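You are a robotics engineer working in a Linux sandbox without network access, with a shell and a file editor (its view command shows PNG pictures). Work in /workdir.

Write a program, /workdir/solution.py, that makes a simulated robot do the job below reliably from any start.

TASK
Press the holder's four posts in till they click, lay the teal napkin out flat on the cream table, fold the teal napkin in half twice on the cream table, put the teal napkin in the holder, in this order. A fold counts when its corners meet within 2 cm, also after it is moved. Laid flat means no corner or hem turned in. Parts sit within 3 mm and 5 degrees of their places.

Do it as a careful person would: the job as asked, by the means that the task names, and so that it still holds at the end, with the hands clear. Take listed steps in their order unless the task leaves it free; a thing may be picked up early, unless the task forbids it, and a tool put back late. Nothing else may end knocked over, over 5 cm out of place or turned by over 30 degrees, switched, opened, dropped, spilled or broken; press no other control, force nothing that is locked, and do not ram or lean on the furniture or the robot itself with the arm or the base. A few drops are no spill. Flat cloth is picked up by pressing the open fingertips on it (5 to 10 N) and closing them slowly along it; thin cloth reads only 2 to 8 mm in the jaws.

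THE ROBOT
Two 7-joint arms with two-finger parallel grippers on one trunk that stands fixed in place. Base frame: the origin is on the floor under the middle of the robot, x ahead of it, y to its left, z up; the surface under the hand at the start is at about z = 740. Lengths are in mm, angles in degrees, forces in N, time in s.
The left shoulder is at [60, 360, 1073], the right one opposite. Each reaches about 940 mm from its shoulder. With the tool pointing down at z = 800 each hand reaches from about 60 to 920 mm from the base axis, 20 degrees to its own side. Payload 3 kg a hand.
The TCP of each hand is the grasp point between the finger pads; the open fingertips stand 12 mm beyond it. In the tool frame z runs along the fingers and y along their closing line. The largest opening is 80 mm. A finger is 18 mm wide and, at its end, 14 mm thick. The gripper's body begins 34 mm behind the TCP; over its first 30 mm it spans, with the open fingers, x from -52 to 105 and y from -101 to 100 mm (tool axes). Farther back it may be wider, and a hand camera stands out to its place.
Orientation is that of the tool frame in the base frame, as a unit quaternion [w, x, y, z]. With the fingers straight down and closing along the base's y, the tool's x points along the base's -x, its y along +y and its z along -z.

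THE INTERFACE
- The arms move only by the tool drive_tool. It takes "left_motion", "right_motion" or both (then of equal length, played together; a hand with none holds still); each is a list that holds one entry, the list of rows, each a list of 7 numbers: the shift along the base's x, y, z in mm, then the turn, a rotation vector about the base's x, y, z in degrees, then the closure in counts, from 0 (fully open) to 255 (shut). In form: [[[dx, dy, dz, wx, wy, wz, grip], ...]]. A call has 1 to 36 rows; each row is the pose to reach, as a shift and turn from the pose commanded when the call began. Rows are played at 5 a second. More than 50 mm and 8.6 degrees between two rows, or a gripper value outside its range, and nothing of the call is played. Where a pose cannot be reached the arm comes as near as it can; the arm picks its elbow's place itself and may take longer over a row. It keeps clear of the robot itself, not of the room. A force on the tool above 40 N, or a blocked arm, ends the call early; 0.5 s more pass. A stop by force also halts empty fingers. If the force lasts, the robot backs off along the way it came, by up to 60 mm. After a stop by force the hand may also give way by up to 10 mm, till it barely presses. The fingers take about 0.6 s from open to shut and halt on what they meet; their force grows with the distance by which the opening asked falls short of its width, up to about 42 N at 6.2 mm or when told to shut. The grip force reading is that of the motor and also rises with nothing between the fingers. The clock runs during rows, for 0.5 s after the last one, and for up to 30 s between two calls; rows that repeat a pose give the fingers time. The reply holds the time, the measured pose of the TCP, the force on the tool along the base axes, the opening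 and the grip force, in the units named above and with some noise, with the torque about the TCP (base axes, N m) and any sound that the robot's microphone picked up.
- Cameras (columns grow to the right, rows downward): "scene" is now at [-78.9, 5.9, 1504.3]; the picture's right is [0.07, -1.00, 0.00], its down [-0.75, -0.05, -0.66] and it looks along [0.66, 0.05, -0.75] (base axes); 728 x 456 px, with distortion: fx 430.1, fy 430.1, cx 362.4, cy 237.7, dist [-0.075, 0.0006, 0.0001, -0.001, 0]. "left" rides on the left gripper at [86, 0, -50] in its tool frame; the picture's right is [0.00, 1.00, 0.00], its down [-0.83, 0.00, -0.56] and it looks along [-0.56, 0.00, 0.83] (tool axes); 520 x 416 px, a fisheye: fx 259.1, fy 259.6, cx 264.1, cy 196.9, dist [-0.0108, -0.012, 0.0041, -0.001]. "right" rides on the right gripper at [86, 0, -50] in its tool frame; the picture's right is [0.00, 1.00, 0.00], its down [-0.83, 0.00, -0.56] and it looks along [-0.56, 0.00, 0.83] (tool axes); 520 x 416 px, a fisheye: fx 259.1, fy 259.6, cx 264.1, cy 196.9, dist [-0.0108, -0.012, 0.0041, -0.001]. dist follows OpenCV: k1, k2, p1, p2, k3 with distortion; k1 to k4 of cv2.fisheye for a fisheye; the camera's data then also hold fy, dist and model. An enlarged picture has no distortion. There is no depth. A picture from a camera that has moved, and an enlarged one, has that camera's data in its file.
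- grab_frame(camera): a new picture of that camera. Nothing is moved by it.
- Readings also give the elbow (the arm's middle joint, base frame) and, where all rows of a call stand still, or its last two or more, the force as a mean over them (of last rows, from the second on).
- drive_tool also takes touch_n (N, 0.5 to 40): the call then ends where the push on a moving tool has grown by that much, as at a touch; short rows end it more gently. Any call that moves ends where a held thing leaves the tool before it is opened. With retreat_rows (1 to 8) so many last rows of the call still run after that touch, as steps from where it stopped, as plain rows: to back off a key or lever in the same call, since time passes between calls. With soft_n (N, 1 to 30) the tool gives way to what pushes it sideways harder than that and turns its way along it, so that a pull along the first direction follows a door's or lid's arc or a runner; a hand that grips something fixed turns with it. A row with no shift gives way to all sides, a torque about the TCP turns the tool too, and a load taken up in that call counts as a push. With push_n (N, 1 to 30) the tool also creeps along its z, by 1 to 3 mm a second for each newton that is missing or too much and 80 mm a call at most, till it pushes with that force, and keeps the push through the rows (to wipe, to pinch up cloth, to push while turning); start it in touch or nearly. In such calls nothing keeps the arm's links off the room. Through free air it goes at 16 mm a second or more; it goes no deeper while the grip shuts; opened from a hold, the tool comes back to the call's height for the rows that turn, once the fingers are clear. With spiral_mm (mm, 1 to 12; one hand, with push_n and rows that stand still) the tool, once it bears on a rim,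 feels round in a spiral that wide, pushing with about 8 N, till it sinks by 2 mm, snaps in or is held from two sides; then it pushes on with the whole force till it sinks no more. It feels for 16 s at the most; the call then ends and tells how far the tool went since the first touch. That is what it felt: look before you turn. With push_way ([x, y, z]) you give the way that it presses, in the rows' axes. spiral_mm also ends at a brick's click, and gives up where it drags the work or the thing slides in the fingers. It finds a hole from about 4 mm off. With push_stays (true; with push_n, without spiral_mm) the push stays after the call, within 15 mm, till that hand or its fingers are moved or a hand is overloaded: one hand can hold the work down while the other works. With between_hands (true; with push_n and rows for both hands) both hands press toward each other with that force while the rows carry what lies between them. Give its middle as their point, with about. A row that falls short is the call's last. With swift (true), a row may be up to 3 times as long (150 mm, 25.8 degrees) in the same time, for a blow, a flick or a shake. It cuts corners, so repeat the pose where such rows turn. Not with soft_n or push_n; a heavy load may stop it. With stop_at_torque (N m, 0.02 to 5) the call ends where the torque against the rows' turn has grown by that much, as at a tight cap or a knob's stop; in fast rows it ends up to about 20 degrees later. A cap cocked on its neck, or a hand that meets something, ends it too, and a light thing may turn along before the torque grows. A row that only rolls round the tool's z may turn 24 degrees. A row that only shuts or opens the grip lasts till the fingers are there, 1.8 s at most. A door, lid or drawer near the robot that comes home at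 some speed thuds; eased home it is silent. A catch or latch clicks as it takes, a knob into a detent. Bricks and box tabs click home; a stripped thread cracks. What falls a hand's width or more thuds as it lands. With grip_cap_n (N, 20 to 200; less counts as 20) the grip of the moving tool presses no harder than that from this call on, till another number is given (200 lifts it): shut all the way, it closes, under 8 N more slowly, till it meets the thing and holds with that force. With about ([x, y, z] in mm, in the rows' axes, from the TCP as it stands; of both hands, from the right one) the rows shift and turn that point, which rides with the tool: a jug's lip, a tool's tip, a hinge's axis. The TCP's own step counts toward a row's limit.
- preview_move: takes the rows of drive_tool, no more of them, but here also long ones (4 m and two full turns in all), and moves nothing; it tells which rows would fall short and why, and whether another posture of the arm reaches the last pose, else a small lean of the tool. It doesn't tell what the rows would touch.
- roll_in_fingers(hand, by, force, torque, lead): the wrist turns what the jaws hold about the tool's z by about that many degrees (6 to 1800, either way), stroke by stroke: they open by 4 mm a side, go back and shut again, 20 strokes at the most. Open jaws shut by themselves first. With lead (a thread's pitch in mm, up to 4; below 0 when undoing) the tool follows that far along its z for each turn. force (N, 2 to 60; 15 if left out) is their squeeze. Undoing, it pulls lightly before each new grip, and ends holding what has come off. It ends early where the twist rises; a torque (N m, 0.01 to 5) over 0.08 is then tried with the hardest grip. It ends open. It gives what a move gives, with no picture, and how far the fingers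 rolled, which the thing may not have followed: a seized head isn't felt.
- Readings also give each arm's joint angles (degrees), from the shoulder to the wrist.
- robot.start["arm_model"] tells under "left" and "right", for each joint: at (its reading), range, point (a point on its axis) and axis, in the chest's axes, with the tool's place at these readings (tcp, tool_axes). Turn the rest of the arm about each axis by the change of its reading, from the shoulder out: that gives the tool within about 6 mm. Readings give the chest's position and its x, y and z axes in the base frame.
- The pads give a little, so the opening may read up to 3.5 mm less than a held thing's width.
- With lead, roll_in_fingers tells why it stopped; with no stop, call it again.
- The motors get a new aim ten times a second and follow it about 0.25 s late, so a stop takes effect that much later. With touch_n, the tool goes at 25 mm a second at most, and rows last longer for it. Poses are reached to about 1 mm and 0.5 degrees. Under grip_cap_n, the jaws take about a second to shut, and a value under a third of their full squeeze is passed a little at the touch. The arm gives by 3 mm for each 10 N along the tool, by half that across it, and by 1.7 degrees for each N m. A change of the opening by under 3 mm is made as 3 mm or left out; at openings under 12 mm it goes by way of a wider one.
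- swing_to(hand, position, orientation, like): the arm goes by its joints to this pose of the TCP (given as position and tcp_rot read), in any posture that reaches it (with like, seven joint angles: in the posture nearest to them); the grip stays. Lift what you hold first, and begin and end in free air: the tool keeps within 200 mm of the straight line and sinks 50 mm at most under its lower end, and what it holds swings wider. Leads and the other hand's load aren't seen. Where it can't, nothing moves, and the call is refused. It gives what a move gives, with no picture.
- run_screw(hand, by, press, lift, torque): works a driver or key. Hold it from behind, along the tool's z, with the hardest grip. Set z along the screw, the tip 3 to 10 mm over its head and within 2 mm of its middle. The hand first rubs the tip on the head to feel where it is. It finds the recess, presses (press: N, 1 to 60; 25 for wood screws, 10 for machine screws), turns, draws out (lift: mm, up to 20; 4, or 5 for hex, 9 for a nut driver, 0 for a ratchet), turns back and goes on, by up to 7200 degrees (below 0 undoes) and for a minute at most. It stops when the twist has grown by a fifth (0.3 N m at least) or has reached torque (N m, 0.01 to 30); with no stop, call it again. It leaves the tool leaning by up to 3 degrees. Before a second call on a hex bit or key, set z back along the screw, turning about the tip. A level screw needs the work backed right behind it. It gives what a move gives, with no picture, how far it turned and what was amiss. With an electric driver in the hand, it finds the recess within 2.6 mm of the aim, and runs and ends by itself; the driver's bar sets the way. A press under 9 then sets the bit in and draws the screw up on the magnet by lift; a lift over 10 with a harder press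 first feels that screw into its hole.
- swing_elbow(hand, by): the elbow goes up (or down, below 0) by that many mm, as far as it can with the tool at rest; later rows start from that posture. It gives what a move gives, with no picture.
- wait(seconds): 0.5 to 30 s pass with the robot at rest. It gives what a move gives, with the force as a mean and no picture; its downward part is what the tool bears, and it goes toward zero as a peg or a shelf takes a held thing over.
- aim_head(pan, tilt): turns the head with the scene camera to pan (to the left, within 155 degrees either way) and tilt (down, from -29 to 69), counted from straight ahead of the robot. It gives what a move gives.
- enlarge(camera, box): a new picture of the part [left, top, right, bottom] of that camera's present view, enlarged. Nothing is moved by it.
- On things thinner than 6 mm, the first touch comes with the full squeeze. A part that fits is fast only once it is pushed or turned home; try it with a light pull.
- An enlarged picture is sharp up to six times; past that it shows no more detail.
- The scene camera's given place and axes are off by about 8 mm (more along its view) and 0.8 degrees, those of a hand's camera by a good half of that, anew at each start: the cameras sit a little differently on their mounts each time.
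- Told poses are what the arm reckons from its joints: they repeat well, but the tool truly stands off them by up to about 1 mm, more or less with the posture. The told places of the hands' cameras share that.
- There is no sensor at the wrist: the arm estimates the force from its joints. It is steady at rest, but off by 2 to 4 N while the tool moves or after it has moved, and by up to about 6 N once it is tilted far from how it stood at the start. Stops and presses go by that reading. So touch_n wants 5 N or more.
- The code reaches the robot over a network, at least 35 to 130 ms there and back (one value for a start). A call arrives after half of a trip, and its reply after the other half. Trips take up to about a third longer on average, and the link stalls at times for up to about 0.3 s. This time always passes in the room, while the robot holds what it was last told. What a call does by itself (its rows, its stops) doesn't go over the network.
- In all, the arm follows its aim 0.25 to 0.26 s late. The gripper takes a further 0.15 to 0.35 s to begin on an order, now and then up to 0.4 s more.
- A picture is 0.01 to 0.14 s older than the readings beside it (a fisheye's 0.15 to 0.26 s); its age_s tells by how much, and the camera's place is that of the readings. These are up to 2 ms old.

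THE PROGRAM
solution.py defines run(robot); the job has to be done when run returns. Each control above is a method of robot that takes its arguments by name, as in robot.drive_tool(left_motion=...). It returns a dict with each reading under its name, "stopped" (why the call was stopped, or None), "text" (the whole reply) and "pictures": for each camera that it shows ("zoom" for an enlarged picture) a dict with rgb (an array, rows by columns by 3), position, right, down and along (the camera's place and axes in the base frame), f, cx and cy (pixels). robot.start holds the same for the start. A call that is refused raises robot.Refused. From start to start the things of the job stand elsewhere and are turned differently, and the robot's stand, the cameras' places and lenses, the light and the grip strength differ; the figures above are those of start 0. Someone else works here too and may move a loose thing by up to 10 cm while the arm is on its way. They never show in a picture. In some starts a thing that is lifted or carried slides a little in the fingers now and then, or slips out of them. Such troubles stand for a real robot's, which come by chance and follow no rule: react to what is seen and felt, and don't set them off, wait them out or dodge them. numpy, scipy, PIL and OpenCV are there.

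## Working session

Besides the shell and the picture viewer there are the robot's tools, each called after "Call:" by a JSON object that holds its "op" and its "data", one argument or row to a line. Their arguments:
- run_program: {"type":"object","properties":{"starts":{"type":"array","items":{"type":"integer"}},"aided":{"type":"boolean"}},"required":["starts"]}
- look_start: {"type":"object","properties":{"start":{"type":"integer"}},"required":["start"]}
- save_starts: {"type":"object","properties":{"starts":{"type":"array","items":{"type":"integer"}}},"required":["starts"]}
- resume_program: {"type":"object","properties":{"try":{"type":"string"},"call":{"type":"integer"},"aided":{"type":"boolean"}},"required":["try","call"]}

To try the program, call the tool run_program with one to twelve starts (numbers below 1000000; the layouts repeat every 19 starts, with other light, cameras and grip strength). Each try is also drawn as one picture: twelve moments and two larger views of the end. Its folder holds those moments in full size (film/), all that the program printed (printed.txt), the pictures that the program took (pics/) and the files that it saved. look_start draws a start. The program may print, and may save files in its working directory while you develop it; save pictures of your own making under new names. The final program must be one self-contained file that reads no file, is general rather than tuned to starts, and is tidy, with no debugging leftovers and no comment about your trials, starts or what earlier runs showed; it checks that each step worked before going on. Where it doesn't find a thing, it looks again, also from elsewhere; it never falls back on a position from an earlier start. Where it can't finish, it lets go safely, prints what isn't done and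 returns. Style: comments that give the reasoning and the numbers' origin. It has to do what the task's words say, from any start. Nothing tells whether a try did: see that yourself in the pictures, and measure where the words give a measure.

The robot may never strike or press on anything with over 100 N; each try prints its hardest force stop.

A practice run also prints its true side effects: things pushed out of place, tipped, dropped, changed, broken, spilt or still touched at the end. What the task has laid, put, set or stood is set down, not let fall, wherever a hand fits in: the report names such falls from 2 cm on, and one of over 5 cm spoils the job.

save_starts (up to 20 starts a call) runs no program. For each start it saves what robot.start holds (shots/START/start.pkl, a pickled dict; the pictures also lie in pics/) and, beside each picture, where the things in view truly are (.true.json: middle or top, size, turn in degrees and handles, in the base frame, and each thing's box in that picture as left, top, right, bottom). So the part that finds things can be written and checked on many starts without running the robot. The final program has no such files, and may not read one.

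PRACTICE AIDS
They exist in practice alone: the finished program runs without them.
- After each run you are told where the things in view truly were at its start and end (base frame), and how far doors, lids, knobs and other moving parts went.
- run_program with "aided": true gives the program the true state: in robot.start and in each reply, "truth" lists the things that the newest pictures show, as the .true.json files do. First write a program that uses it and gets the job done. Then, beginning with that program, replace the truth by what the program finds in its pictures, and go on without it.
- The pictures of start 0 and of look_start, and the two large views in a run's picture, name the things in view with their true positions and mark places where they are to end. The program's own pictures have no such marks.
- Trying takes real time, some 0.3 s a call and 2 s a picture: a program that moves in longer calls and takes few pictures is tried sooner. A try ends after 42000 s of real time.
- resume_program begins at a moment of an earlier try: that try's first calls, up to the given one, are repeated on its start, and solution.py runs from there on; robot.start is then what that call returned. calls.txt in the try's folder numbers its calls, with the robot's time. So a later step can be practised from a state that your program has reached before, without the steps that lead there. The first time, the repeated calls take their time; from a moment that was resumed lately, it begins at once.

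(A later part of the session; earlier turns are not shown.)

```bash
cd /workdir; cat /tmp/seq.py; echo ------; cat /tmp/top.py; echo -----; cat /tmp/hv.py; echo ----; cat /tmp/at.py; echo; cat src/lg.sh; cat src/build.py; ls runs | tail -30; cat runs/057_start11/log.txt
```

```text
import sys,pickle,cv2,numpy as np
# usage: seq.py run tags(comma) cols scale [from..to]  : pictures in order of taking
run,tags,cols,sc=sys.argv[1],sys.argv[2].split(','),int(sys.argv[3]),float(sys.argv[4]); out=[]
for r in run.split(','):
  D=[d for d in pickle.load(open(f'/workdir/runs/{r}/seen.pkl','rb')) if d['tag'] in tags]
  if len(sys.argv)>5:
    a,b=sys.argv[5].split('..'); D=D[int(a):int(b)+1]
  for d in D:
    im=d['picture']['rgb'][...,::-1]
    if d['camera']!='scene': im=im[:350,40:480]
    im=cv2.resize(im,(int(440*sc),int(350*sc)),interpolation=cv2.INTER_AREA)
    im=np.clip(255*(im/255.)**.6,0,255).astype(np.uint8)
    cv2.putText(im,f"{r.split('start')[1]} {d['tag']} {d['camera'][0]}",(3,13),0,.45,(0,0,255),1); out.append(im)
while len(out)%cols: out.append(out[0]*0)
cv2.imwrite('/workdir/v/a.png',np.vstack([np.hstack(out[k:k+cols]) for k in range(0,len(out),cols)]))
------
import sys,pickle,cv2,numpy as np
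sys.path.insert(0,'/workdir/src')
from dev import load_mod
m=load_mod()
# usage: top.py cols size run:t1,t2.. ; top-down views of the head's looks
cols,S=int(sys.argv[1]),int(sys.argv[2]); out=[]
for a in sys.argv[3:]:
    run,_,sel=a.partition(':')
    D=[d for d in pickle.load(open(f'/workdir/runs/{run}/seen.pkl','rb')) if d['camera']=='scene']
    idx=range(len(D)) if not sel else [i for s in sel.split(',') for i in (range(int(s.split('..')[0]),min(len(D),int(s.split('..')[1])+1)) if '..' in s else [int(s)])]
    for i in idx:
        d=D[i]; v=m.View(d['picture'],d['mount']); o=m.Outline(v,d['cream'],d['table'])
        half=max(130.,min(250.,o.length/2+45))
        ch=m.Chart(o.box[:2],half,2*half/(S-1))
        im=v.sample(ch.grid(742))[...,::-1].copy(); im=np.clip(255*(im/255.)**.7,0,255).astype(np.uint8)
        if d['truth']:
            for k,c in enumerate(d['truth']['own_corners']):
                cv2.putText(im,str(k),tuple(int(x)+5 for x in ch.cells(v.on_level(v.project(np.array([c],float)),742)[0])),0,.4,(0,0,255),1)
                cv2.circle(im,tuple(int(x) for x in ch.cells(v.on_level(v.project(np.array([c],float)),742)[0])),4,(0,0,255),1)
        for t in o.tips: cv2.circle(im,tuple(int(x) for x in ch.cells(t.place)),2,(0,255,255) if t.true else (255,0,255),-1)
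        cv2.putText(im,f"{run.split('start')[1]}:{i} {d['tag']}",(3,13),0,.45,(0,0,0),1); out.append(im[:S,:S])
while len(out)%cols: out.append(out[0]*0)
cv2.imwrite('/workdir/v/a.png',np.vstack([np.hstack(out[k:k+cols]) for k in range(0,len(out),cols)]))
-----
import sys,pickle,cv2,numpy as np
# usage: hv.py tag cols x0,y0,x1,y1 scale run[:i..j] ...
tag,cols=sys.argv[1],int(sys.argv[2]); x0,y0,x1,y1=map(int,sys.argv[3].split(',')); sc=float(sys.argv[4]); out=[]
for a in sys.argv[5:]:
    run,_,sel=a.partition(':')
    D=[d for d in pickle.load(open(f'/workdir/runs/{run}/seen.pkl','rb')) if d['tag']==tag]
    idx=range(len(D)) if not sel else [i for s in sel.split(',') for i in (range(int(s.split('..')[0]),min(len(D),int(s.split('..')[1])+1)) if '..' in s else [int(s)])]
    for i in idx:
        d=D[i]; im=d['picture']['rgb'][y0:y1,x0:x1,::-1]; im=cv2.resize(im,None,fx=sc,fy=sc,interpolation=cv2.INTER_AREA if sc<1 else cv2.INTER_CUBIC)
        im=np.clip(255*(im/255.)**.6,0,255).astype(np.uint8)
        cv2.putText(im,f"{run.split('start')[1]}:{i} {d['camera'][0]}",(3,13),0,.45,(0,0,255),1); out.append(im)
while len(out)%cols: out.append(out[0]*0)
cv2.imwrite('/workdir/v/a.png',np.vstack([np.hstack(out[k:k+cols]) for k in range(0,len(out),cols)]))
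----
import sys,re
# call numbers of the looks with a tag
run,tag=sys.argv[1:3]
calls=[l for l in open(f'/workdir/runs/{run}/calls.txt')]
en=[l for l in calls if 'enlarge' in l]
for l in open(f'/workdir/runs/{run}/log.txt'):
    if l.startswith('SEE '+tag):
        t=float(l.split()[-1]); c=min(en,key=lambda c:abs(float(re.findall(r'[\d.]+',c)[1])-t)); print(c.strip()[:40],'|',re.search(r'open.*diag \d+ \d+',l).group(0))

#!/bin/bash
# usage: lg.sh RUNDIR [sed range | -N for tail] [width] [extra grep -v]
f() { grep -v "ELBOW\|   holder \[\|mounts\|   block \[\|   post \[\|as was asked\|   bar \|   lying \[${4:+\|$4}" $1/log.txt | sed 's/; the commanded pose.*{/ {/; s/stopped in //; s/ lean \[ *-\?0\.[0-9]* *-\?0\.[0-9]* *\]//g; s/np.float64//g; s/array//g; s/\.0\b//g; s/  */ /g' | cut -c1-${3:-150}; }
if [[ $2 == -* ]]; then f "$@" | tail $2; else f "$@" | sed -n "${2:-1,40}p"; fi
import sys,glob,re
# usage: build.py main_file [final]
parts=sorted(glob.glob('/workdir/src/[a-y]_*.py'))+[f'/workdir/src/{sys.argv[1]}']
final='final' in sys.argv
if not final: parts.insert(-1,'/workdir/src/zdev.py')
out=[]
for p in parts:
    t=open(p).read()
    if final:
        t=re.sub(r'(?ms)^[ ]*# DEV<\n.*?^[ ]*# DEV>\n','',t)
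        t=''.join(l for l in t.splitlines(True) if '# DEV' not in l)
    out.append(t.strip('\n')+'\n')
st=[a[6:] for a in sys.argv if a.startswith('state=')]
if st:
    import base64; out.append('STATE=%r\n'%base64.b64encode(open(f'/workdir/runs/{st[0]}/state.pkl','rb').read()))
src='\n\n'.join(out)
src=re.sub(r'\n{4,}','\n\n\n',src)
compile(src,'solution.py','exec')
open('/workdir/solution.py','w').write(src)
print(len(src.splitlines()),'lines')
050_start7
051_start7
052_start0
052_start1
052_start10
052_start11
052_start13
052_start17
052_start2
052_start3
052_start4
052_start5
052_start6
052_start8
053_start0
054_start9
055_start0
055_start1
055_start10
055_start11
055_start15
055_start2
055_start4
055_start5
055_start6
055_start7
055_start8
055_start9
056_start11
057_start11
SEE s0 [665.  76.   0.] 379 363 fill 0.936 cell 0.74 area 129 C 3 | open 0.97 top 755 hems 369 370 364 352 diag 525 504 z [742 752 741 741] t 350
FOLD1 5.0 4.0 4 t 349.5
  pinch <[479.1 236.  752. ] yaw 0 lean [0. 0.]> <[479.9 -80.  752. ] yaw 0 lean [0. 0.]> off [0.3 0.3 1.4] [0.2 0.8 1.8] F [6.5 7.2] w [2.0, 1.8] t 366.6
  over [[795, 225, 741], [722, 224, 784], [484, 27, 773], [499, 4, 741]] corr [ 52. -14.] -53.3 gap 290
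ERR down [[-4, -27, 3], [2, 27, 1]] max 371
ERR after [[-6, -3, 9], [-1, 3, 1]] max 377
SEE fold [697.  55.  35.] 382 159 fill 0.918 cell 0.0 area 56 C 0 | open 0.42 top 762 hems 11 371 4 377 diag 374 375 z [741 750 742 741] t 396
SEE s1 [697.  55.  35.] 382 159 fill 0.918 cell 0.0 area 56 C 0 | open 0.42 top 762 hems 11 371 4 377 diag 374 375 z [741 750 742 741] t 396
      preview left hand would fall short: row 4 (row 4: the arm would meet the other arm; short by 17.0 mm and 0.0 degrees; another posture of the arm reaches the last pose)
FOLD2 72.0 10.0 12.0 12 4 t 396.2
no plan None [540.2  24. ] [ 633.5 -103.5] {'left': [(1.8821964924498318, <[540.2  24.  752. ] yaw -54 lean [ 0. -0.]>)], 'right': [(7.789790877081984, <[ 633.5 -103.5  752. ] yaw -54 lean [ 0. -0.]>), (10.210209122918016, <[ 633.5 -103.5  752. ] yaw 126 lean [-0.  0.]>)]}
```

View /workdir/v/a.png

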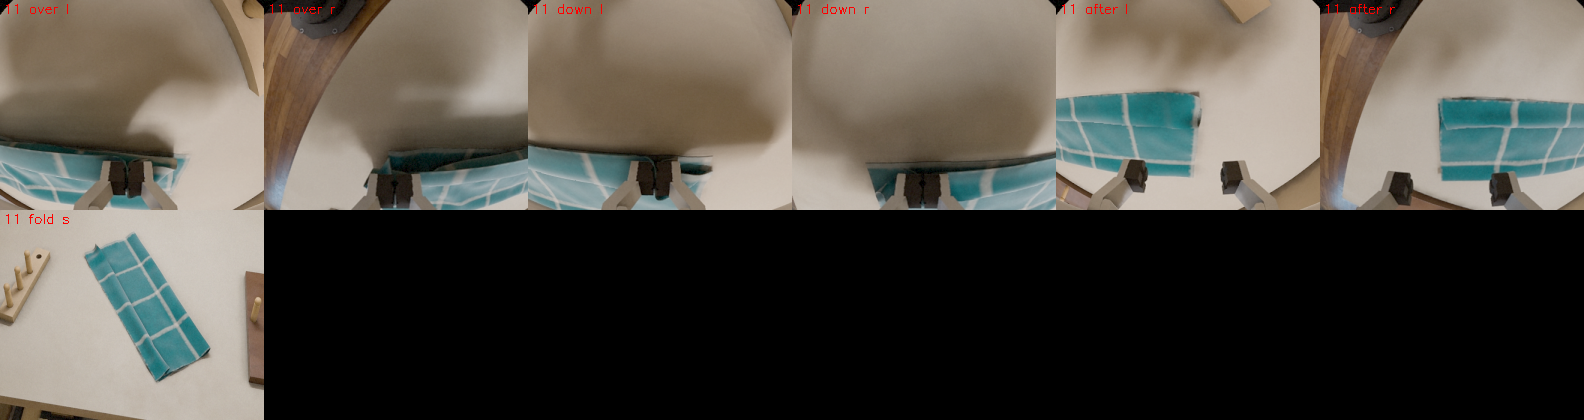

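```bash
cd /workdir; cat /tmp/ed.py; cp -r src bak/c8; python - <<'E'
import sys; sys.path.insert(0,'/tmp')
from ed import *
sub(F,'''    def __init__(self, place, angle, jaws=PINCH_JAWS, sweep=(0.0, 0.0), slack=0, push=PINCH_PUSH):
        self.place, self.angle, self.jaws, self.slack, self.push = np.array(place), angle, jaws, slack, push
        self.sweep = np.array(sweep)''','''    def __init__(self, place, angle, jaws=PINCH_JAWS, sweep=(0.0, 0.0), slack=0, push=PINCH_PUSH, tilts=(0, 12, -15, 22, -28)):
        self.place, self.angle, self.jaws, self.slack, self.push = np.array(place), angle, jaws, slack, push
        self.sweep, self.tilts = np.array(sweep), tilts''')
sub(F,"for tilt in (0, 12, -15, 22, -28))\n","for tilt in pinch.tilts)\n")
sub(F,'''        self.yaws = {hand: pose.yaw - self.angle for hand, pose in poses.items()}
''','''        self.yaws = {hand: pose.yaw - self.angle for hand, pose in poses.items()}
        # Hands that stand close keep their lean along that line, which holds their wrists apart.
        self.splays = {hand: pose.lean @ heading(self.angle + 90) if 0 < self.gap < 220 else 0.0 for hand, pose in poses.items()}
''')
sub(F,"yaw + angle, lean * ahead)\n","yaw + angle,\n                                lean * ahead + self.splays[hand] * left_of(ahead))\n")
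E
cat > src/z25.py <<'E'
def tc(n,cam='left'):
    n.rig.look(cam); C=corners(n.rig)
    if C is None: n.rig.look('scene'); C=corners(n.rig)
    return C
def kp(n,tag):
    for h in n.hands.pinches: keep(n.room,tag,n.rig.look(h),h); SAVED[-1]['poses']={k:(p.p,p.yaw,p.lean) for k,p in n.hands.poses().items()}
    return corners(n.rig)
def arc(hold,hem,angle,L,foot,degs):
    c=(L+foot)/2; R=c-foot-4
    return [hold.poses(hem+(c+R*math.cos(a))*heading(angle),TOUCH_Z+R*math.sin(a)+4,angle) for a in np.radians(degs)]
def s_way(hold,hem,angle,L,foot,near):
    ahead=heading(angle); c=(L+foot)/2
    for lead in (125,95,70,45):
        start=hem-lead*ahead
        if start[0]>NEAREST_X and start[0]-abs(ahead[1])*(hold.gap/2+30)>near-10 and hold.poses(start,TOUCH_Z+L+35,angle): break
    marks=[(-lead,L+10),(5,L-45),(c+8,L-c-8)]
    return hold.lift_way(start,TOUCH_Z+L+35,angle)+[hold.poses(hem+s*ahead,TOUCH_Z+z,angle) for s,z in marks]+arc(hold,hem,angle,L,foot,[102,118,135,150,165])
def errs(tag,C,pairs,angle):
    F=np.array([at(heading(angle),0),at(heading(angle+90),0),UP])
    log('ERR',tag,[(F@(C[i]-C[j])).round().astype(int).tolist() for i,j in pairs],'max',round(max(dist(p,q) for p in C for q in C)))
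def fold1(n,hem,angle,foot=5.,inset=4.,iron=4,over=8.):
    H,rig=n.hands,n.rig; C=tc(n,'scene')[:,:2]; s=np.argsort(C[:,0]); N=sorted(s[:2],key=lambda k:-C[k,1]); Fa=sorted(s[2:],key=lambda k:-C[k,1])
    a=unit(C[N[0]]-C[N[1]]); ah=-left_of(a); jaws=44.; L=374-inset
    P={h:Pinch(C[k]+inset*ah-SIDE[h]*(jaws/2+foot)*a,angle_of(ah),jaws,-SIDE[h]*jaws/2*a) for h,k in zip(HANDS,N)}
    route=lambda hold:s_way(hold,hem,angle,L,inset,n.near)
    poses=H.plan(P,route); log('FOLD1',foot,inset,iron,'t',rig.now['time_s'])
    if poses is None or not H.hover(P,poses): log('no plan',poses); return None
    kp(n,'fhover')
    if not H.pinch(poses): H.let_go(); return None
    H.carry(route(Hold(H.poses()))[:5],180); H.draw_taut(Hold(H.poses()).gap+20,4.)
    H.carry(route(Hold(H.poses()))[5:-3],140); hold=Hold(H.poses())
    for tag,degs in (('arc',[135,150,164]),('over',None)):
        C=kp(n,tag); A,B=C[Fa][:,:2]; a=unit(A-B); ah=-left_of(a); new=(A+B)/2
        log(' ',tag,'corr',np.array([(new-hem)@ah,(new-hem)@a]).round(),round(angle_of(ah),1),'gap',round(hold.gap),H.poses()); hem=new
        if degs: H.carry(arc(hold,hem,angle_of(ah),L,inset,degs),120)
    mid=hem+inset*ah
    H.carry([hold.poses(mid+2*ah,TOUCH_Z+30,angle_of(ah)),hold.poses(mid,TOUCH_Z+8,angle_of(ah))],50)
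    pairs=list(zip(N,Fa)); errs('down',kp(n,'down'),pairs,angle)
    sw={h:SIDE[h]*(jaws+over)/2*a for h in HANDS}
    H.press(iron,HANDS); H.work_jaws(jaws+over,sw,8,push_n=iron,push_way=STRAIGHT_DOWN); H.shift(40*UP,speed=60); H.shift(60*UP)
    errs('after',kp(n,'after'),pairs,angle)
    n.see('fold'); return pairs
def strip_pairs(C):
    k=int(np.argmin(C[:,1])); d=np.linalg.norm(C-C[k],axis=1); s=np.argsort(d)
    return list(s[2:]),list(s[:2])
def fold2(n,hem,angle=0.,bite=34.,gap=8.,inset=10.,push=9,foot=14.):
    H,rig=n.hands,n.rig; o=n.see('s1'); C=tc(n,'scene')[:,:2]; free,held=strip_pairs(C)
    u=unit(C[free].mean(0)-C[held].mean(0)); a=left_of(u); W=o.width+4; jaws=bite+gap+abs((C[held[0]]-C[held[1]])@u)
    A=C[held].mean(0); A=A+(max(C[held]@u)-A@u)*u; L=374-bite
    P={h:Pinch(c+(bite-jaws/2)*u,angle_of(a),jaws,jaws/2*u,push=push,tilts=(15,8,0)) for h,c in (('left',A-inset*a),('right',A-(W-inset-4)*a))}
    route=lambda hold:s_way(hold,hem,angle,L,foot,n.near)
    poses=H.plan(P,route); log('FOLD2',bite,jaws,inset,push,'t',rig.now['time_s'])
    if poses is None or not H.hover(P,poses): log('no plan',poses,P['left'].place,P['right'].place,{h:H.stances(h,p) for h,p in P.items()}); return None
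    kp(n,'fhover'); held_=H.pinch(poses); C=kp(n,'held')
    log(' held',[(np.array([at(u,0),at(a,0),UP])@(c-rig.pose('left').p)).astype(int).tolist() for c in C[held]])
    if not held_: H.let_go(); return None
    way=route(Hold(H.poses())); H.carry(way[:5],170); C=kp(n,'hang')
    log(' hang',[rig.width(h) for h in HANDS],(C-rig.pose('left').p).astype(int).tolist())
    H.carry(way[5:-3],130); hold=Hold(H.poses()); ah=heading(angle); a=left_of(ah)
    for tag,degs in (('arc',[135,150,164]),('over',None)):
        C=kp(n,tag); new=C[free].mean(0)[:2]-(inset+hold.gap/2)*a
        log(' ',tag,'corr',(new-hem).round(),(C-rig.pose('left').p).astype(int).tolist()); hem=new
        if degs: H.carry(arc(hold,hem,angle,L,foot,degs),120)
    mid=hem+foot*ah
    H.carry([hold.poses(mid+2*ah,TOUCH_Z+30,angle),hold.poses(mid,TOUCH_Z+9,angle)],40)
    pr=[(held[0],free[0]),(held[1],free[0]),(free[1],free[0])]; errs('down',kp(n,'down'),pr,angle)
    H.work_jaws(jaws,dict.fromkeys(HANDS,-ah*jaws/2),6)
    H.shift(40*UP,speed=60); H.shift(60*UP); errs('after',kp(n,'after'),pr,angle)
    n.see('fold'); return True
def run(robot):
    room=Room(robot); restore(room); n=Napkin(room); rig=room.rig; n.see('s0')
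    pairs=fold1(n,np.array([max(520,n.near+135),room.lane+30]),-30.)
    if pairs: fold2(n,np.array([530.,room.lane+50]))
E
python src/build.py z25.py state=055_start11
```

```text
def sub(path, old, new, cnt=1):
    t=open(path).read()
    assert t.count(old)>=1, (path, old[:60])
    open(path,'w').write(t.replace(old,new) if cnt==0 else t.replace(old,new,cnt))
def between(path, a, b, new):
    t=open(path).read(); i=t.index(a); j=t.index(b,i) if b else len(t)
    open(path,'w').write(t[:i]+new+t[j:])
A,B,C,D,E_,F,G=['/workdir/src/%s.py'%n for n in('a_core','b_vision','c_room','d_posts','e_shape','f_cloth','g_napkin')]
2370 lines
```

Call:
{"op": "resume_program", "data": {
  "try": "055_start11",
  "call": 211,
  "aided": true
}}

```text
start 11: the program ran to its end; ended at 434 s after 72 calls; force stops 0; side effects: none; picture: runs/058_start11/film.png
truly, at the start (base frame, mm): napkin holder middle [669.0, -214.0, 749.0], turned -94.0 degrees; beech post middle [608.0, 372.0, 778.0], turned -101.0 degrees; beech post middle [657.0, 362.0, 778.0], turned -101.0 degrees; beech post middle [706.0, 352.0, 778.0], turned -101.0 degrees; beech post middle [755.0, 342.0, 778.0], turned -101.0 degrees; teal napkin middle [649.0, 181.0, 763.0], its own corners [[565.0, 176.0, 741.0], [666.0, 65.0, 741.0], [644.0, 150.0, 794.0], [603.0, 307.0, 741.0]], 20% lying open; cream table top [770.0, 20.0, 740.0], turned -90.0 degrees; holder top [669.0, -214.0, 758.0], turned -94.0 degrees; drilled block middle [682.0, 357.0, 749.0], turned -101.0 degrees
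truly, at the end (base frame, mm): napkin holder middle [658.0, -333.0, 749.0], turned -92.0 degrees; beech post middle [608.0, 373.0, 778.0], turned -101.0 degrees; beech post middle [657.0, 363.0, 778.0], turned -101.0 degrees; beech post middle [706.0, 353.0, 778.0], turned -97.0 degrees; beech post middle [661.0, -211.0, 779.0], turned -120.0 degrees; teal napkin middle [522.0, 94.0, 748.0], its own corners [[395.0, 85.0, 728.0], [466.0, 251.0, 741.0], [444.0, 168.0, 752.0], [595.0, 4.0, 751.0]], 31% lying open; cream table top [770.0, 20.0, 740.0], turned -90.0 degrees; holder top [658.0, -333.0, 758.0], turned -92.0 degrees
```

```bash
cd /workdir; cut -c1-260 runs/058_start11/log.txt; python /tmp/seq.py 058_start11 fhover,arc,over,down,after,held,hang,fold 7 0.55
```

```text
SEE s0 [665.  76.   0.] 379 363 fill 0.937 cell 0.74 area 129 C 3 | open 0.97 top 755 hems 369 370 364 352 diag 525 504 z [742 752 741 741] t 350
FOLD1 5.0 4.0 4 t 349.5
  pinch <[479.1 236.  752. ] yaw 0 lean [0. 0.]> <[479.9 -80.  752. ] yaw 0 lean [0. 0.]> off [0.7 0.3 1.4] [ 0.7 -0.1  2. ] F [7.5 5.7] w [2.0, 1.8] t 365.0
  arc corr [23. 19.] -30.6 gap 290 {'left': <[723.8 190.6 914.9] yaw -30 lean [ 0.1 -0.1]>, 'right': <[578.3 -60.3 914.2] yaw -30 lean [-0.2 -0.3]>}
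  over corr [0. 0.] -30.6 gap 290 {'left': <[678.6 238.9 804.6] yaw -30 lean [-0.1  0.3]>, 'right': <[530.7 -11.2 805.3] yaw -30 lean [0.  0.1]>}
ERR down [[5, -25, 3], [0, 28, 1]] max 371
ERR after [[4, -8, 13], [-1, 0, 2]] max 376
SEE fold [664.  75.  59.] 368 174 fill 0.921 cell 0.0 area 59 C 2 | open 0.47 top 760 hems 16 368 2 376 diag 376 368 z [741 754 743 741] t 393
SEE s1 [664.  76.  59.] 368 174 fill 0.922 cell 0.0 area 59 C 2 | open 0.47 top 760 hems 16 368 2 376 diag 376 368 z [741 754 743 741] t 393
FOLD2 34.0 42.35752558993473 10.0 9 t 392.7
  pinch <[508.7 -33.3 753.1] yaw -30 lean [ 6.9 -4. ]> <[ 641.3 -111.   753.9] yaw 150 lean [-12.9   7.6]> off [ 0.4 -0.3  1.9] [0.6 1.4 1.1] F [ 8.3 10.2] w [1.8, 2.0] t 408.8
 held [[-34, 3, -23], [0, 7, -2]]
 hang [1.8, 2.0] [[-7, -93, -386], [31, 30, -347], [0, 7, -3], [19, -181, -155]]
  arc corr [-94. -59.] [[-227, -134, -174], [-166, 38, -155], [0, 8, -3], [2, -191, -137]]
  over corr [-1.  1.] [[-55, -74, -78], [7, 96, -59], [0, 8, -3], [138, -149, -44]]
ERR down [[127, -248, 11], [-17, -88, 16], [-68, -169, -16]] max 279
ERR after [[129, -247, 10], [-22, -83, 11], [-71, -166, -13]] max 279
SEE fold [531. 121.  88.] 248 204 fill 0.78 cell 0.0 area 39 C 1 | open 0.31 top 772 hems 181 87 223 217 diag 99 279 z [728 741 752 751] t 434
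```

View /workdir/v/a.png

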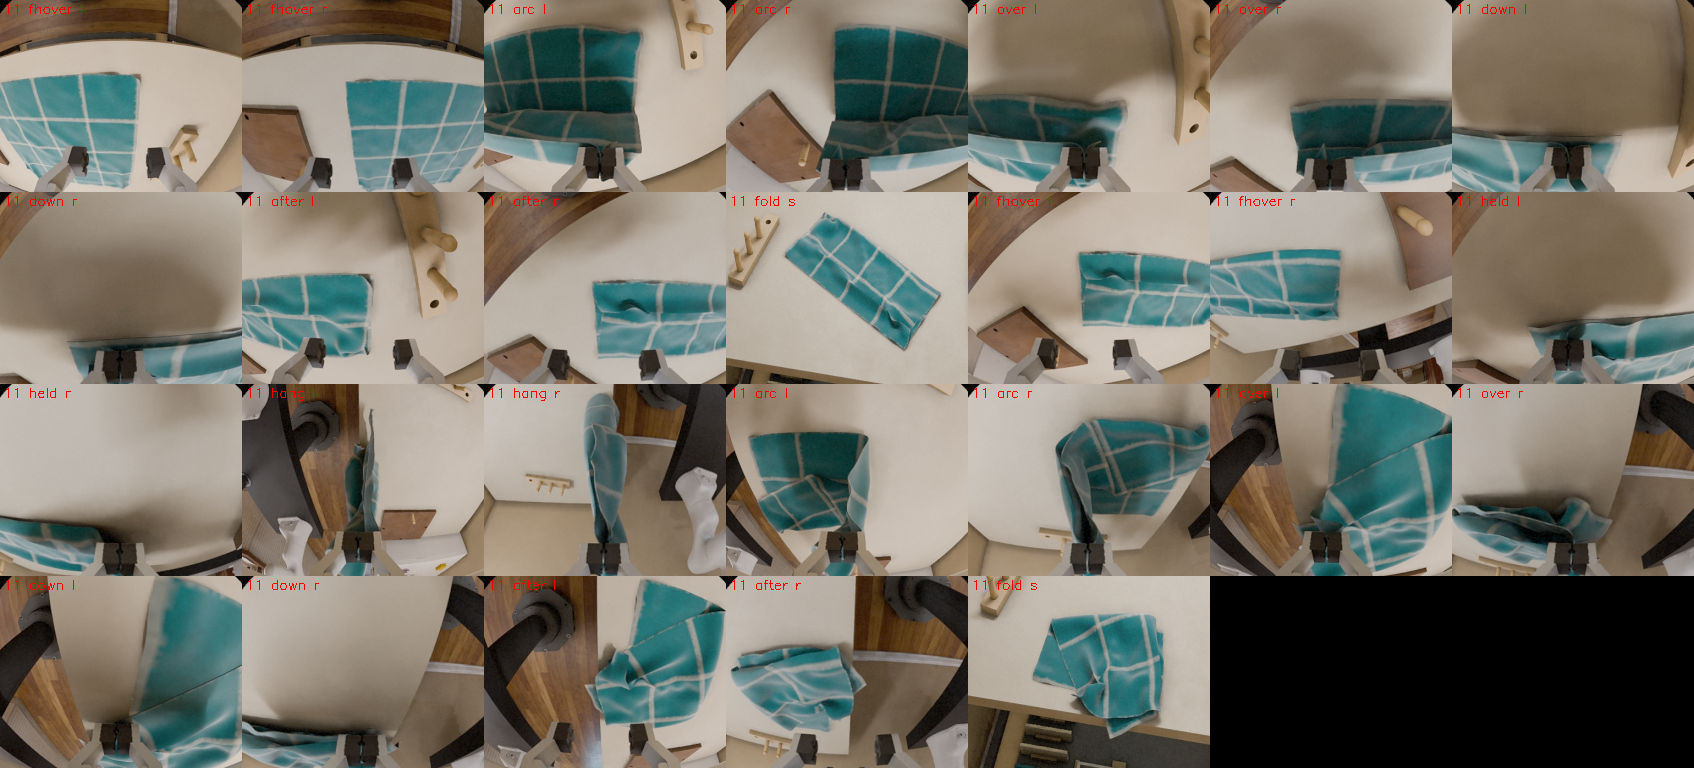

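```bash
cd /workdir; python - <<'E'
t=open('src/z25.py').read()
t=t.replace("def arc(hold,hem,angle,L,foot,degs):\n    c=(L+foot)/2; R=c-foot-4","def arc(hold,hem,angle,L,foot,degs,less=10):\n    c=(L+foot)/2; R=c-foot-less")
t=t.replace("arc(hold,hem,angle,L,foot,[102,118,135,150,165])","arc(hold,hem,angle,L,foot,[102,119,135,150,165],28)")
t=t.replace("iron=4,over=8.):","iron=4,over=8.,rim=8.):")
t=t.replace("H.carry(arc(hold,hem,angle_of(ah),L,inset,degs),120)","H.carry(arc(hold,hem,angle_of(ah),L,inset+rim,degs),120)").replace("mid=hem+inset*ah\n","mid=hem+(inset+rim)*ah\n").replace("[135,150,164]),('over'","[140,152,164]),('over'")
t=t[:t.index('def fold2')]+'''def fold2(n,middle,angle=0.,jaws=64.,inset=9.,cin=14.,push=9,off=0.):
    H,rig=n.hands,n.rig; o=n.see('s1'); C=tc(n,'scene'); free,held=strip_pairs(C[:,:2])
    u=unit((C[free].mean(0)-C[held].mean(0))[:2]); a=left_of(u); low=[max(p,key=lambda k:C[k,:2]@a) for p in (held,free)]
    A=C[low][:,:2].mean(0); A=A+(C[:,:2].mean(0)-A)@u*u+off*u; W=np.max((A-o.points)@a)
    P={h:Pinch(c,angle_of(a),jaws,push=push,tilts=(15,8,0)) for h,c in (('left',A-inset*a),('right',A-(W-cin)*a))}
    route=lambda hold:sum(n.lay_way(hold,middle+73*heading(angle),angle,NAPKIN/2-5,FOLD_HANG),[])
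    poses=H.plan(P,route); log('FOLD2',jaws,inset,push,'W',W,'t',rig.now['time_s'])
    if poses is None or not H.hover(P,poses): log('no plan',poses,P['left'].place,P['right'].place,{h:H.stances(h,p) for h,p in P.items()}); return None
    rel=lambda C,an:[(np.array([at(heading(an),0),at(heading(an+90),0),UP])@(c-rig.pose('left').p)).astype(int).tolist() for c in C[held+free]]
    kp(n,'fhover'); log(' before',rel(C,angle_of(u))); held_=H.pinch(poses); C=kp(n,'held'); log(' held',rel(C,angle_of(u)))
    if not held_: H.let_go(); return None
    way=route(Hold(H.poses())); H.carry(way[:5],120,rest=4); C=kp(n,'hang')
    log(' hang',[rig.width(h) for h in HANDS],rel(C,angle))
    H.carry(way[5:],110); log(' down',rel(kp(n,'down'),angle))
    H.let_go(dict.fromkeys(HANDS,jaws/2*heading(angle)))
    errs('after',kp(n,'after'),[(held[0],free[0]),(held[1],free[0]),(free[1],free[0])],angle)
    n.see('fold'); return True
def run(robot):
    room=Room(robot); restore(room); n=Napkin(room); rig=room.rig; n.see('s0')
    pairs=fold1(n,np.array([max(520,n.near+135),room.lane+30]),-30.)
    if pairs: fold2(n,np.array([590.,165.]))
'''
open('src/z26.py','w').write(t)
E
python src/build.py z26.py state=055_start11
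```

```text
2363 lines
```

Call:
{"op": "resume_program", "data": {
  "try": "055_start11",
  "call": 211,
  "aided": true
}}

```text
start 11: the program ran to its end; ended at 397 s after 41 calls; force stops 0; side effects: none; picture: runs/059_start11/film.png
truly, at the start (base frame, mm): napkin holder middle [669.0, -214.0, 749.0], turned -94.0 degrees; beech post middle [608.0, 372.0, 778.0], turned -101.0 degrees; beech post middle [657.0, 362.0, 778.0], turned -101.0 degrees; beech post middle [706.0, 352.0, 778.0], turned -101.0 degrees; beech post middle [755.0, 342.0, 778.0], turned -101.0 degrees; teal napkin middle [649.0, 181.0, 763.0], its own corners [[565.0, 176.0, 741.0], [666.0, 65.0, 741.0], [644.0, 150.0, 794.0], [603.0, 307.0, 741.0]], 20% lying open; cream table top [770.0, 20.0, 740.0], turned -90.0 degrees; holder top [669.0, -214.0, 758.0], turned -94.0 degrees; drilled block middle [682.0, 357.0, 749.0], turned -101.0 degrees
truly, at the end (base frame, mm): napkin holder middle [658.0, -333.0, 749.0], turned -92.0 degrees; beech post middle [608.0, 373.0, 778.0], turned -101.0 degrees; beech post middle [657.0, 363.0, 778.0], turned -101.0 degrees; beech post middle [706.0, 354.0, 778.0], turned -99.0 degrees; beech post middle [661.0, -211.0, 779.0], turned -120.0 degrees; teal napkin middle [660.0, 85.0, 743.0], its own corners [[682.0, 286.0, 741.0], [707.0, 270.0, 753.0], [489.0, -29.0, 742.0], [483.0, -28.0, 741.0]], 51% lying open; cream table top [770.0, 20.0, 740.0], turned -90.0 degrees; holder top [658.0, -333.0, 758.0], turned -92.0 degrees
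```

```bash
cd /workdir; cut -c1-260 runs/059_start11/log.txt; python /tmp/seq.py 059_start11 fhover,arc,over,down,after,held,hang,fold 7 0.55 2..40
```

```text
SEE s0 [665.  76.   0.] 379 363 fill 0.937 cell 0.74 area 129 C 3 | open 0.97 top 755 hems 369 370 364 352 diag 525 504 z [742 752 741 741] t 350
FOLD1 5.0 4.0 4 t 349.5
  pinch <[479.1 236.  752. ] yaw 0 lean [0. 0.]> <[479.9 -80.  752. ] yaw 0 lean [0. 0.]> off [0.7 0.3 1.6] [ 0.3 -0.4  1.9] F [7.1 7.3] w [2.0, 2.2] t 365.0
  arc corr [24. 25.] -34.9 gap 290 {'left': <[731.2 186.3 892.1] yaw -30 lean [-0.1  0. ]>, 'right': <[586.  -65.1 891.7] yaw -30 lean [0.4 0.1]>}
  over corr [0. 0.] -34.9 gap 290 {'left': <[702.4 226.5 802. ] yaw -35 lean [0.1 0.1]>, 'right': <[537.  -11.4 803.6] yaw -34 lean [-0.3 -0. ]>}
ERR down [[5, -24, 4], [10, 27, 1]] max 370
ERR after [[30, -1, 12], [6, 2, 1]] max 373
SEE fold [667.  84.  58.] 383 178 fill 0.927 cell 0.0 area 63 C 3 | open 0.51 top 766 hems 32 370 6 372 diag 369 373 z [741 753 742 741] t 396
SEE s1 [667.  84.  58.] 383 178 fill 0.927 cell 0.0 area 63 C 3 | open 0.51 top 766 hems 32 370 6 372 diag 369 373 z [741 753 742 741] t 396
FOLD2 64.0 9.0 9 W 190.39074535780298 t 396.0
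no plan None [590.4 124.6] [728.8  30.5] {'left': [(9.029748493589386, <[590.4 124.6 753.1] yaw -34 lean [ 6.6 -4.5]>), (34.02974849358939, <[590.4 124.6 753.9] yaw -214 lean [-12.4   8.4]>)], 'right': [(21.450418820185405, <[728.8  30.5 753.9] yaw -34 lean [1
```

View /workdir/v/a.png

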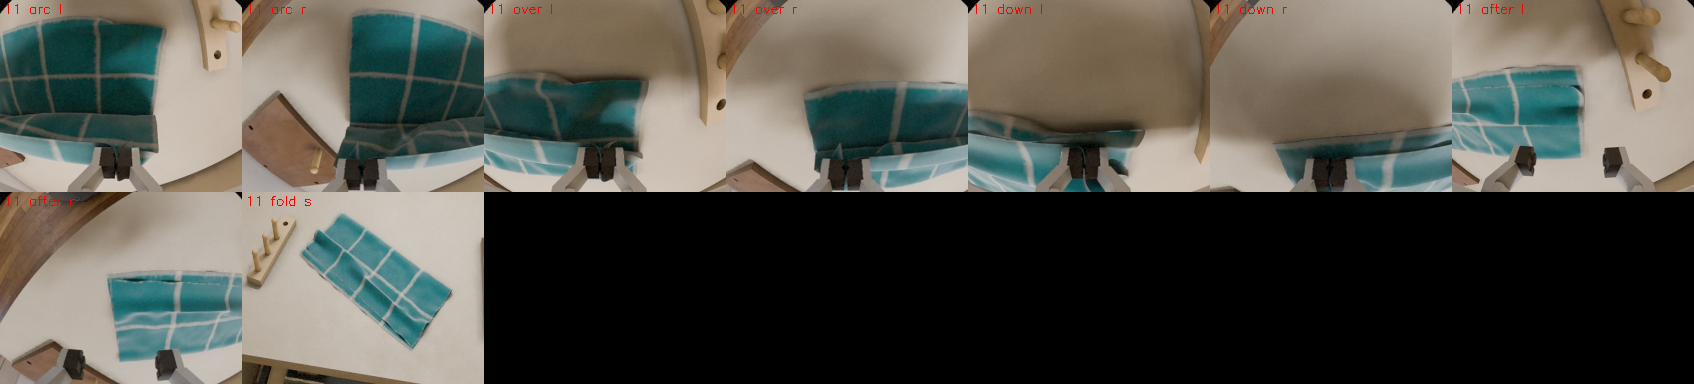

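```bash
cd /workdir; cat > /tmp/crop.py <<'E'
import sys,pickle,cv2,numpy as np
# usage: crop.py cols scale x0,y0,x1,y1 run:tag:cam[:i] ...
cols,sc=int(sys.argv[1]),float(sys.argv[2]); x0,y0,x1,y1=map(int,sys.argv[3].split(',')); out=[]
for a in sys.argv[4:]:
    run,tags,cam,*i=a.split(':')
    for tag in tags.split(','):
        D=[d for d in pickle.load(open(f'/workdir/runs/{run}/seen.pkl','rb')) if d['tag']==tag and d['camera'][0] in cam]
        for d in ([D[int(k)] for k in i[0].split(',')] if i else D):
            im=d['picture']['rgb'][y0:y1,x0:x1,::-1]; im=cv2.resize(im,None,fx=sc,fy=sc,interpolation=cv2.INTER_AREA if sc<1 else cv2.INTER_CUBIC)
            im=np.clip(255*(im/255.)**.6,0,255).astype(np.uint8)
            cv2.putText(im,f"{run[:3]}.{run.split('start')[1]} {tag} {d['camera'][0]}",(3,13),0,.45,(0,0,255),1); out.append(im)
while len(out)%cols: out.append(out[0]*0)
cv2.imwrite('/workdir/v/a.png',np.vstack([np.hstack(out[k:k+cols]) for k in range(0,len(out),cols)]))
E
python /tmp/crop.py 4 1.4 120,90,400,370 059_start11:fhover,over,down,after:l:0 058_start11:fhover,over,down,after:l:0
```

```text
(no output)
```

View /workdir/v/a.png

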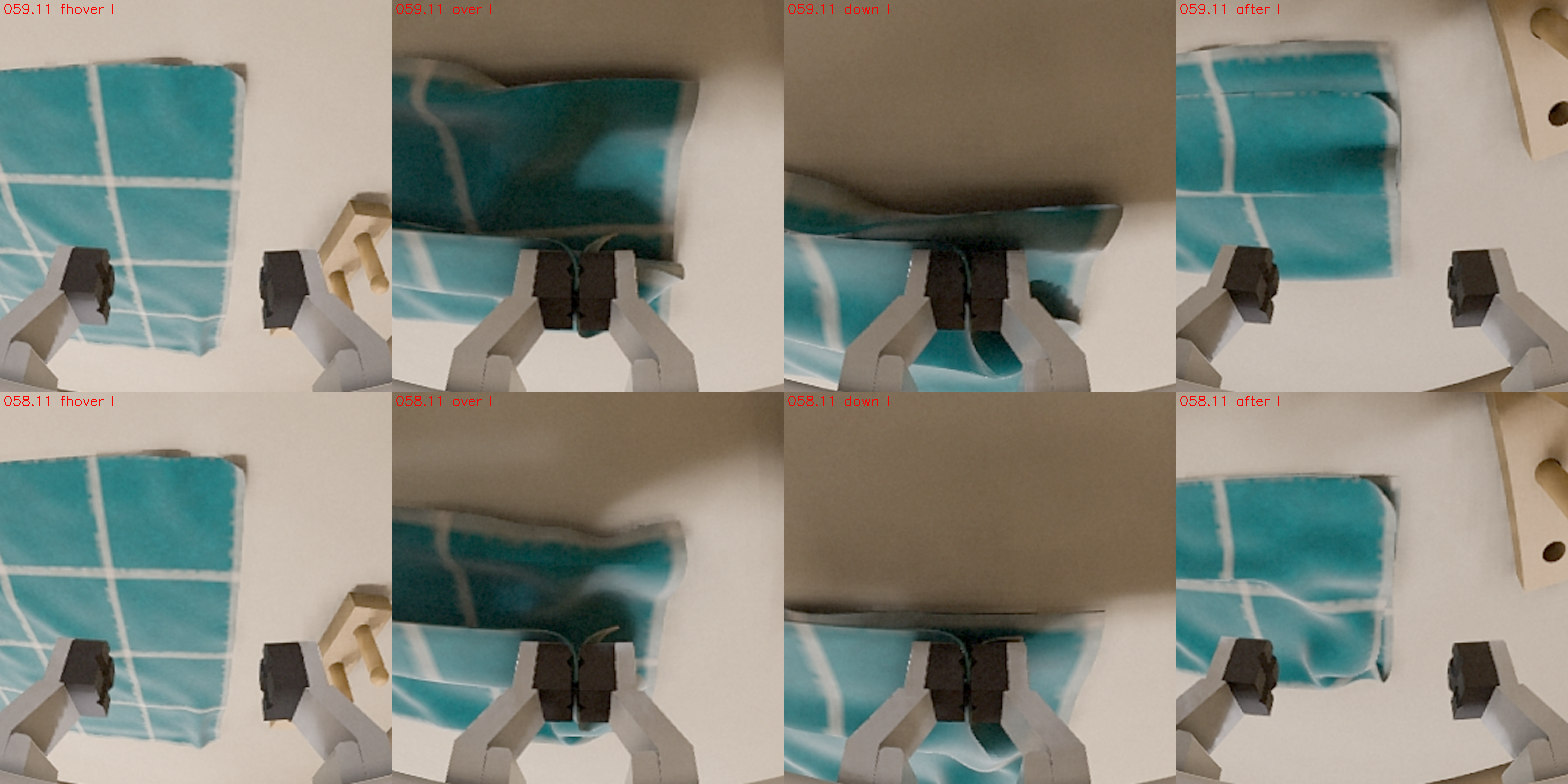

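```bash
cd /workdir; python - <<'E'
t=open('src/z26.py').read()
t=t.replace("for lead in (125,95,70,45):","for lead in (170,140,110,80,50):").replace(" and start[0]-abs(ahead[1])*(hold.gap/2+30)>near-10","")
t=t.replace("marks=[(-lead,L+10),(5,L-45),(c+8,L-c-8)]","marks=[(-lead,L+10),(15,L-55),(c+8,L-c-8)]")
t=t.replace("(('left',A-inset*a),('right',A-(W-cin)*a))","(('right',A-inset*a),('left',A-(W-cin)*a))")
t=t.replace("room.lane+30]),-30.)","room.lane]),0.)").replace("max(520,n.near+135)","500.")
open('src/z26.py','w').write(t)
E
python src/build.py z26.py state=055_start11
```

```text
2363 lines
```

Call:
{"op": "resume_program", "data": {
  "try": "055_start11",
  "call": 211,
  "aided": true
}}

```text
start 11: the program ran to its end; ended at 397 s after 41 calls; force stops 0; side effects: none; picture: runs/060_start11/film.png
truly, at the start (base frame, mm): napkin holder middle [669.0, -214.0, 749.0], turned -94.0 degrees; beech post middle [608.0, 372.0, 778.0], turned -101.0 degrees; beech post middle [657.0, 362.0, 778.0], turned -101.0 degrees; beech post middle [706.0, 352.0, 778.0], turned -101.0 degrees; beech post middle [755.0, 342.0, 778.0], turned -101.0 degrees; teal napkin middle [649.0, 181.0, 763.0], its own corners [[565.0, 176.0, 741.0], [666.0, 65.0, 741.0], [644.0, 150.0, 794.0], [603.0, 307.0, 741.0]], 20% lying open; cream table top [770.0, 20.0, 740.0], turned -90.0 degrees; holder top [669.0, -214.0, 758.0], turned -94.0 degrees; drilled block middle [682.0, 357.0, 749.0], turned -101.0 degrees
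truly, at the end (base frame, mm): napkin holder middle [658.0, -333.0, 749.0], turned -92.0 degrees; beech post middle [608.0, 373.0, 778.0], turned -101.0 degrees; beech post middle [657.0, 363.0, 778.0], turned -101.0 degrees; beech post middle [706.0, 354.0, 778.0], turned -99.0 degrees; beech post middle [661.0, -211.0, 779.0], turned -120.0 degrees; teal napkin middle [574.0, 107.0, 743.0], its own corners [[496.0, 298.0, 741.0], [503.0, 295.0, 752.0], [486.0, -77.0, 744.0], [480.0, -78.0, 741.0]], 50% lying open; cream table top [770.0, 20.0, 740.0], turned -90.0 degrees; holder top [658.0, -333.0, 758.0], turned -92.0 degrees
```

```bash
cd /workdir; cut -c1-300 runs/060_start11/log.txt; python /tmp/seq.py 060_start11 fhover,arc,over,down,after,held,hang,fold 7 0.55 2..40
```

```text
SEE s0 [665.  76.   0.] 379 363 fill 0.937 cell 0.74 area 129 C 3 | open 0.97 top 755 hems 369 370 364 352 diag 525 504 z [742 752 741 741] t 350
FOLD1 5.0 4.0 4 t 349.5
  pinch <[479.1 236.  752. ] yaw 0 lean [0. 0.]> <[479.9 -80.  752. ] yaw 0 lean [0. 0.]> off [ 0.8 -0.1  1.4] [-0.  -0.1  2. ] F [7.3 7.8] w [2.2, 1.8] t 365.1
  arc corr [-12.  24.] -2.2 gap 290 {'left': <[611.4 231.7 891.4] yaw -0 lean [-0.1 -0.2]>, 'right': <[611.9 -58.5 892.6] yaw 0 lean [ 0.  -0.1]>}
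  over corr [0. 0.] -2.2 gap 290 {'left': <[523.8 254.9 803.2] yaw -2 lean [0.3 0.1]>, 'right': <[512.  -35.2 802.4] yaw -2 lean [-0.1 -0.1]>}
ERR down [[5, -26, 3], [9, 28, 1]] max 372
ERR after [[7, -3, 11], [6, 1, 3]] max 376
SEE fold [585. 101.  87.] 367 181 fill 0.939 cell 0.0 area 62 C 2 | open 0.5 top 760 hems 13 372 7 376 diag 375 374 z [741 752 744 741] t 396
SEE s1 [584. 100.  87.] 367 181 fill 0.939 cell 0.0 area 62 C 2 | open 0.5 top 760 hems 13 372 7 376 diag 375 374 z [741 752 744 741] t 396
FOLD2 64.0 9.0 9 W 187.86972385049435 t 396.2
no plan None [661.7 102. ] [497.  109.2] {'right': [(19.956563686607137, <[497.  109.2 753.9] yaw -3 lean [15.  -0.7]>), (28.043436313392867, <[497.  109.2 753.9] yaw 177 lean [-15.    0.7]>)], 'left': [(17.06848751220688, <[661.7 102.  753.9] yaw -3 lean [15.  -0.7]>), (30.931512487793125, <[661.7 
```

View /workdir/v/a.png

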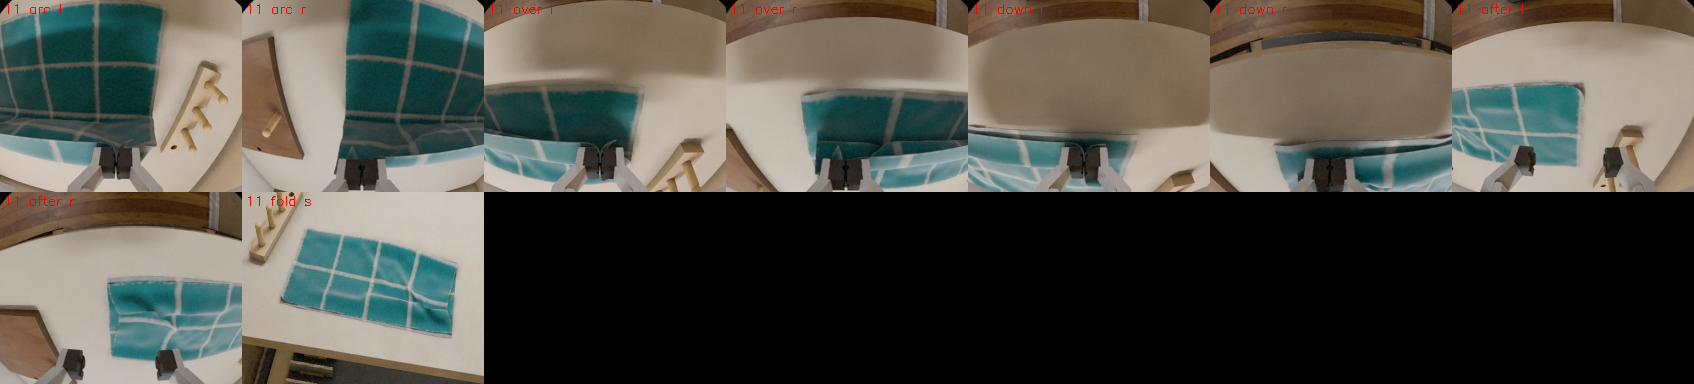

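```bash
cd /workdir; cat /tmp/off.py; cat src/dev.py; grep "no plan" runs/060_start11/log.txt | cut -c280-700; tail -8 runs/060_start11/calls.txt | cut -c1-100
```

```text
import sys,pickle,numpy as np
sys.path.insert(0,'/workdir/src')
from dev import load_mod
m=load_mod()
def room_for(run):
    s=pickle.load(open(f'/workdir/runs/{run}/state.pkl','rb'))
    r=m.Room.__new__(m.Room); r.__dict__.update(s); r.in_block=[]
    class R:
        def pose(self,h): return m.PARK[h]
        def can_follow(self,w): return True
    r.rig=R(); return r
import sys,glob,json,pickle,os
sys.path.insert(0,'/workdir/src')
import numpy as np, cv2
def load_mod():
    import types
    m=types.ModuleType('sol')
    src='\n'.join(open(p).read() for p in sorted(glob.glob('/workdir/src/[a-y]_*.py')))
    open('/tmp/sol_dev.py','w').write(src)
    exec(compile(src,'/tmp/sol_dev.py','exec'),m.__dict__); m.log=lambda *a: (print(*a) if os.environ.get('V') else None)
    return m
def pic(path):
    path=path[:-4] if path.endswith('.png') else path
    p=json.load(open(path+'.json'))
    for k in ('position','right','down','along','dist'):
        if k in p: p[k]=np.array(p[k],float)
    p['rgb']=cv2.imread(path+'.png')[...,::-1].copy(); return p
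def sheet(ims,cols,W=None,name='a'):
    out=[]
    for im in ims:
        im=np.asarray(im)
        if im.dtype==bool: im=im.astype(np.uint8)*255
        if im.ndim==2: im=np.dstack([im]*3)
        im=np.clip(im,0,255).astype(np.uint8)
        if W: im=cv2.resize(im,None,fx=W/im.shape[1],fy=W/im.shape[1],interpolation=cv2.INTER_AREA)
        out.append(im)
    H=max(i.shape[0] for i in out); Wd=max(i.shape[1] for i in out)
    o=np.zeros((H*((len(out)+cols-1)//cols),Wd*cols,3),np.uint8)
    for k,im in enumerate(out): o[k//cols*H:k//cols*H+im.shape[0],k%cols*Wd:k%cols*Wd+im.shape[1]]=im
    cv2.imwrite(f'/workdir/v/{name}.png',o[...,::-1])
from layouts import layout, rect
import re
def mounts(d):
    l=[x for x in open(d+'/log.txt') if 'mounts' in x][0]
    return {c:np.array([float(v) for v in re.findall(r'-?[\d.]+',s)]) for c,s in re.findall(r"'(\w+)': array\(\[([^\]]*)\]",l)}
12487793125, <[661.7 102.  753.9] yaw -183 lean [-15.    0.7]>)]}
245 392.3 s drive_tool
246 394.4 s swing_to
247 396.2 s swing_to
248 396.5 s grab_frame
249 396.6 s enlarge
250 396.8 s grab_frame
251 396.9 s enlarge
252 397.0 s grab_frame
```

```bash
cd /workdir; cat > /tmp/t10.py <<'E'
exec(open('/tmp/off.py').read())
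r=room_for('055_start11'); n=m.Napkin(r); H=n.hands
poses={'right':m.tilted([497,109,754],-3,15),'left':m.tilted([661.7,102,754],-183,15)}
print(H.apart(poses.values())); hold=m.Hold(poses); print(hold.angle,hold.splays,hold.yaws)
way=sum(n.lay_way(hold,np.array([663.,165]),0,181,170),[])
for w in way: print(w, w and [r.clear(h,p,0) for h,p in w.items()], w and [round(m.elbow_of(h,m.wrist_of(h,p))[1]) for h,p in w.items()])
E
python /tmp/t10.py
```

```text
True
87.5663070861774 {'right': np.float64(-14.999267316426504), 'left': np.float64(14.999267316426504)} {'right': -90.5663070861774, 'left': -270.5663070861774}
{'right': <[661.7 102.  952. ] yaw -3 lean [15.  -0.6]>, 'left': <[497. 109. 952.] yaw -183 lean [-15.    0.6]>} [np.True_, np.True_] [-192, 301]
{'right': <[627.6  86.4 953.2] yaw -25 lean [13.7 -6.2]>, 'left': <[477.4 154.3 953.2] yaw -205 lean [-13.7   6.2]>} [np.True_, np.True_] [-197, 316]
None None None
None None None
None None None
None None None
None None None
None None None
None None None
None None None
```

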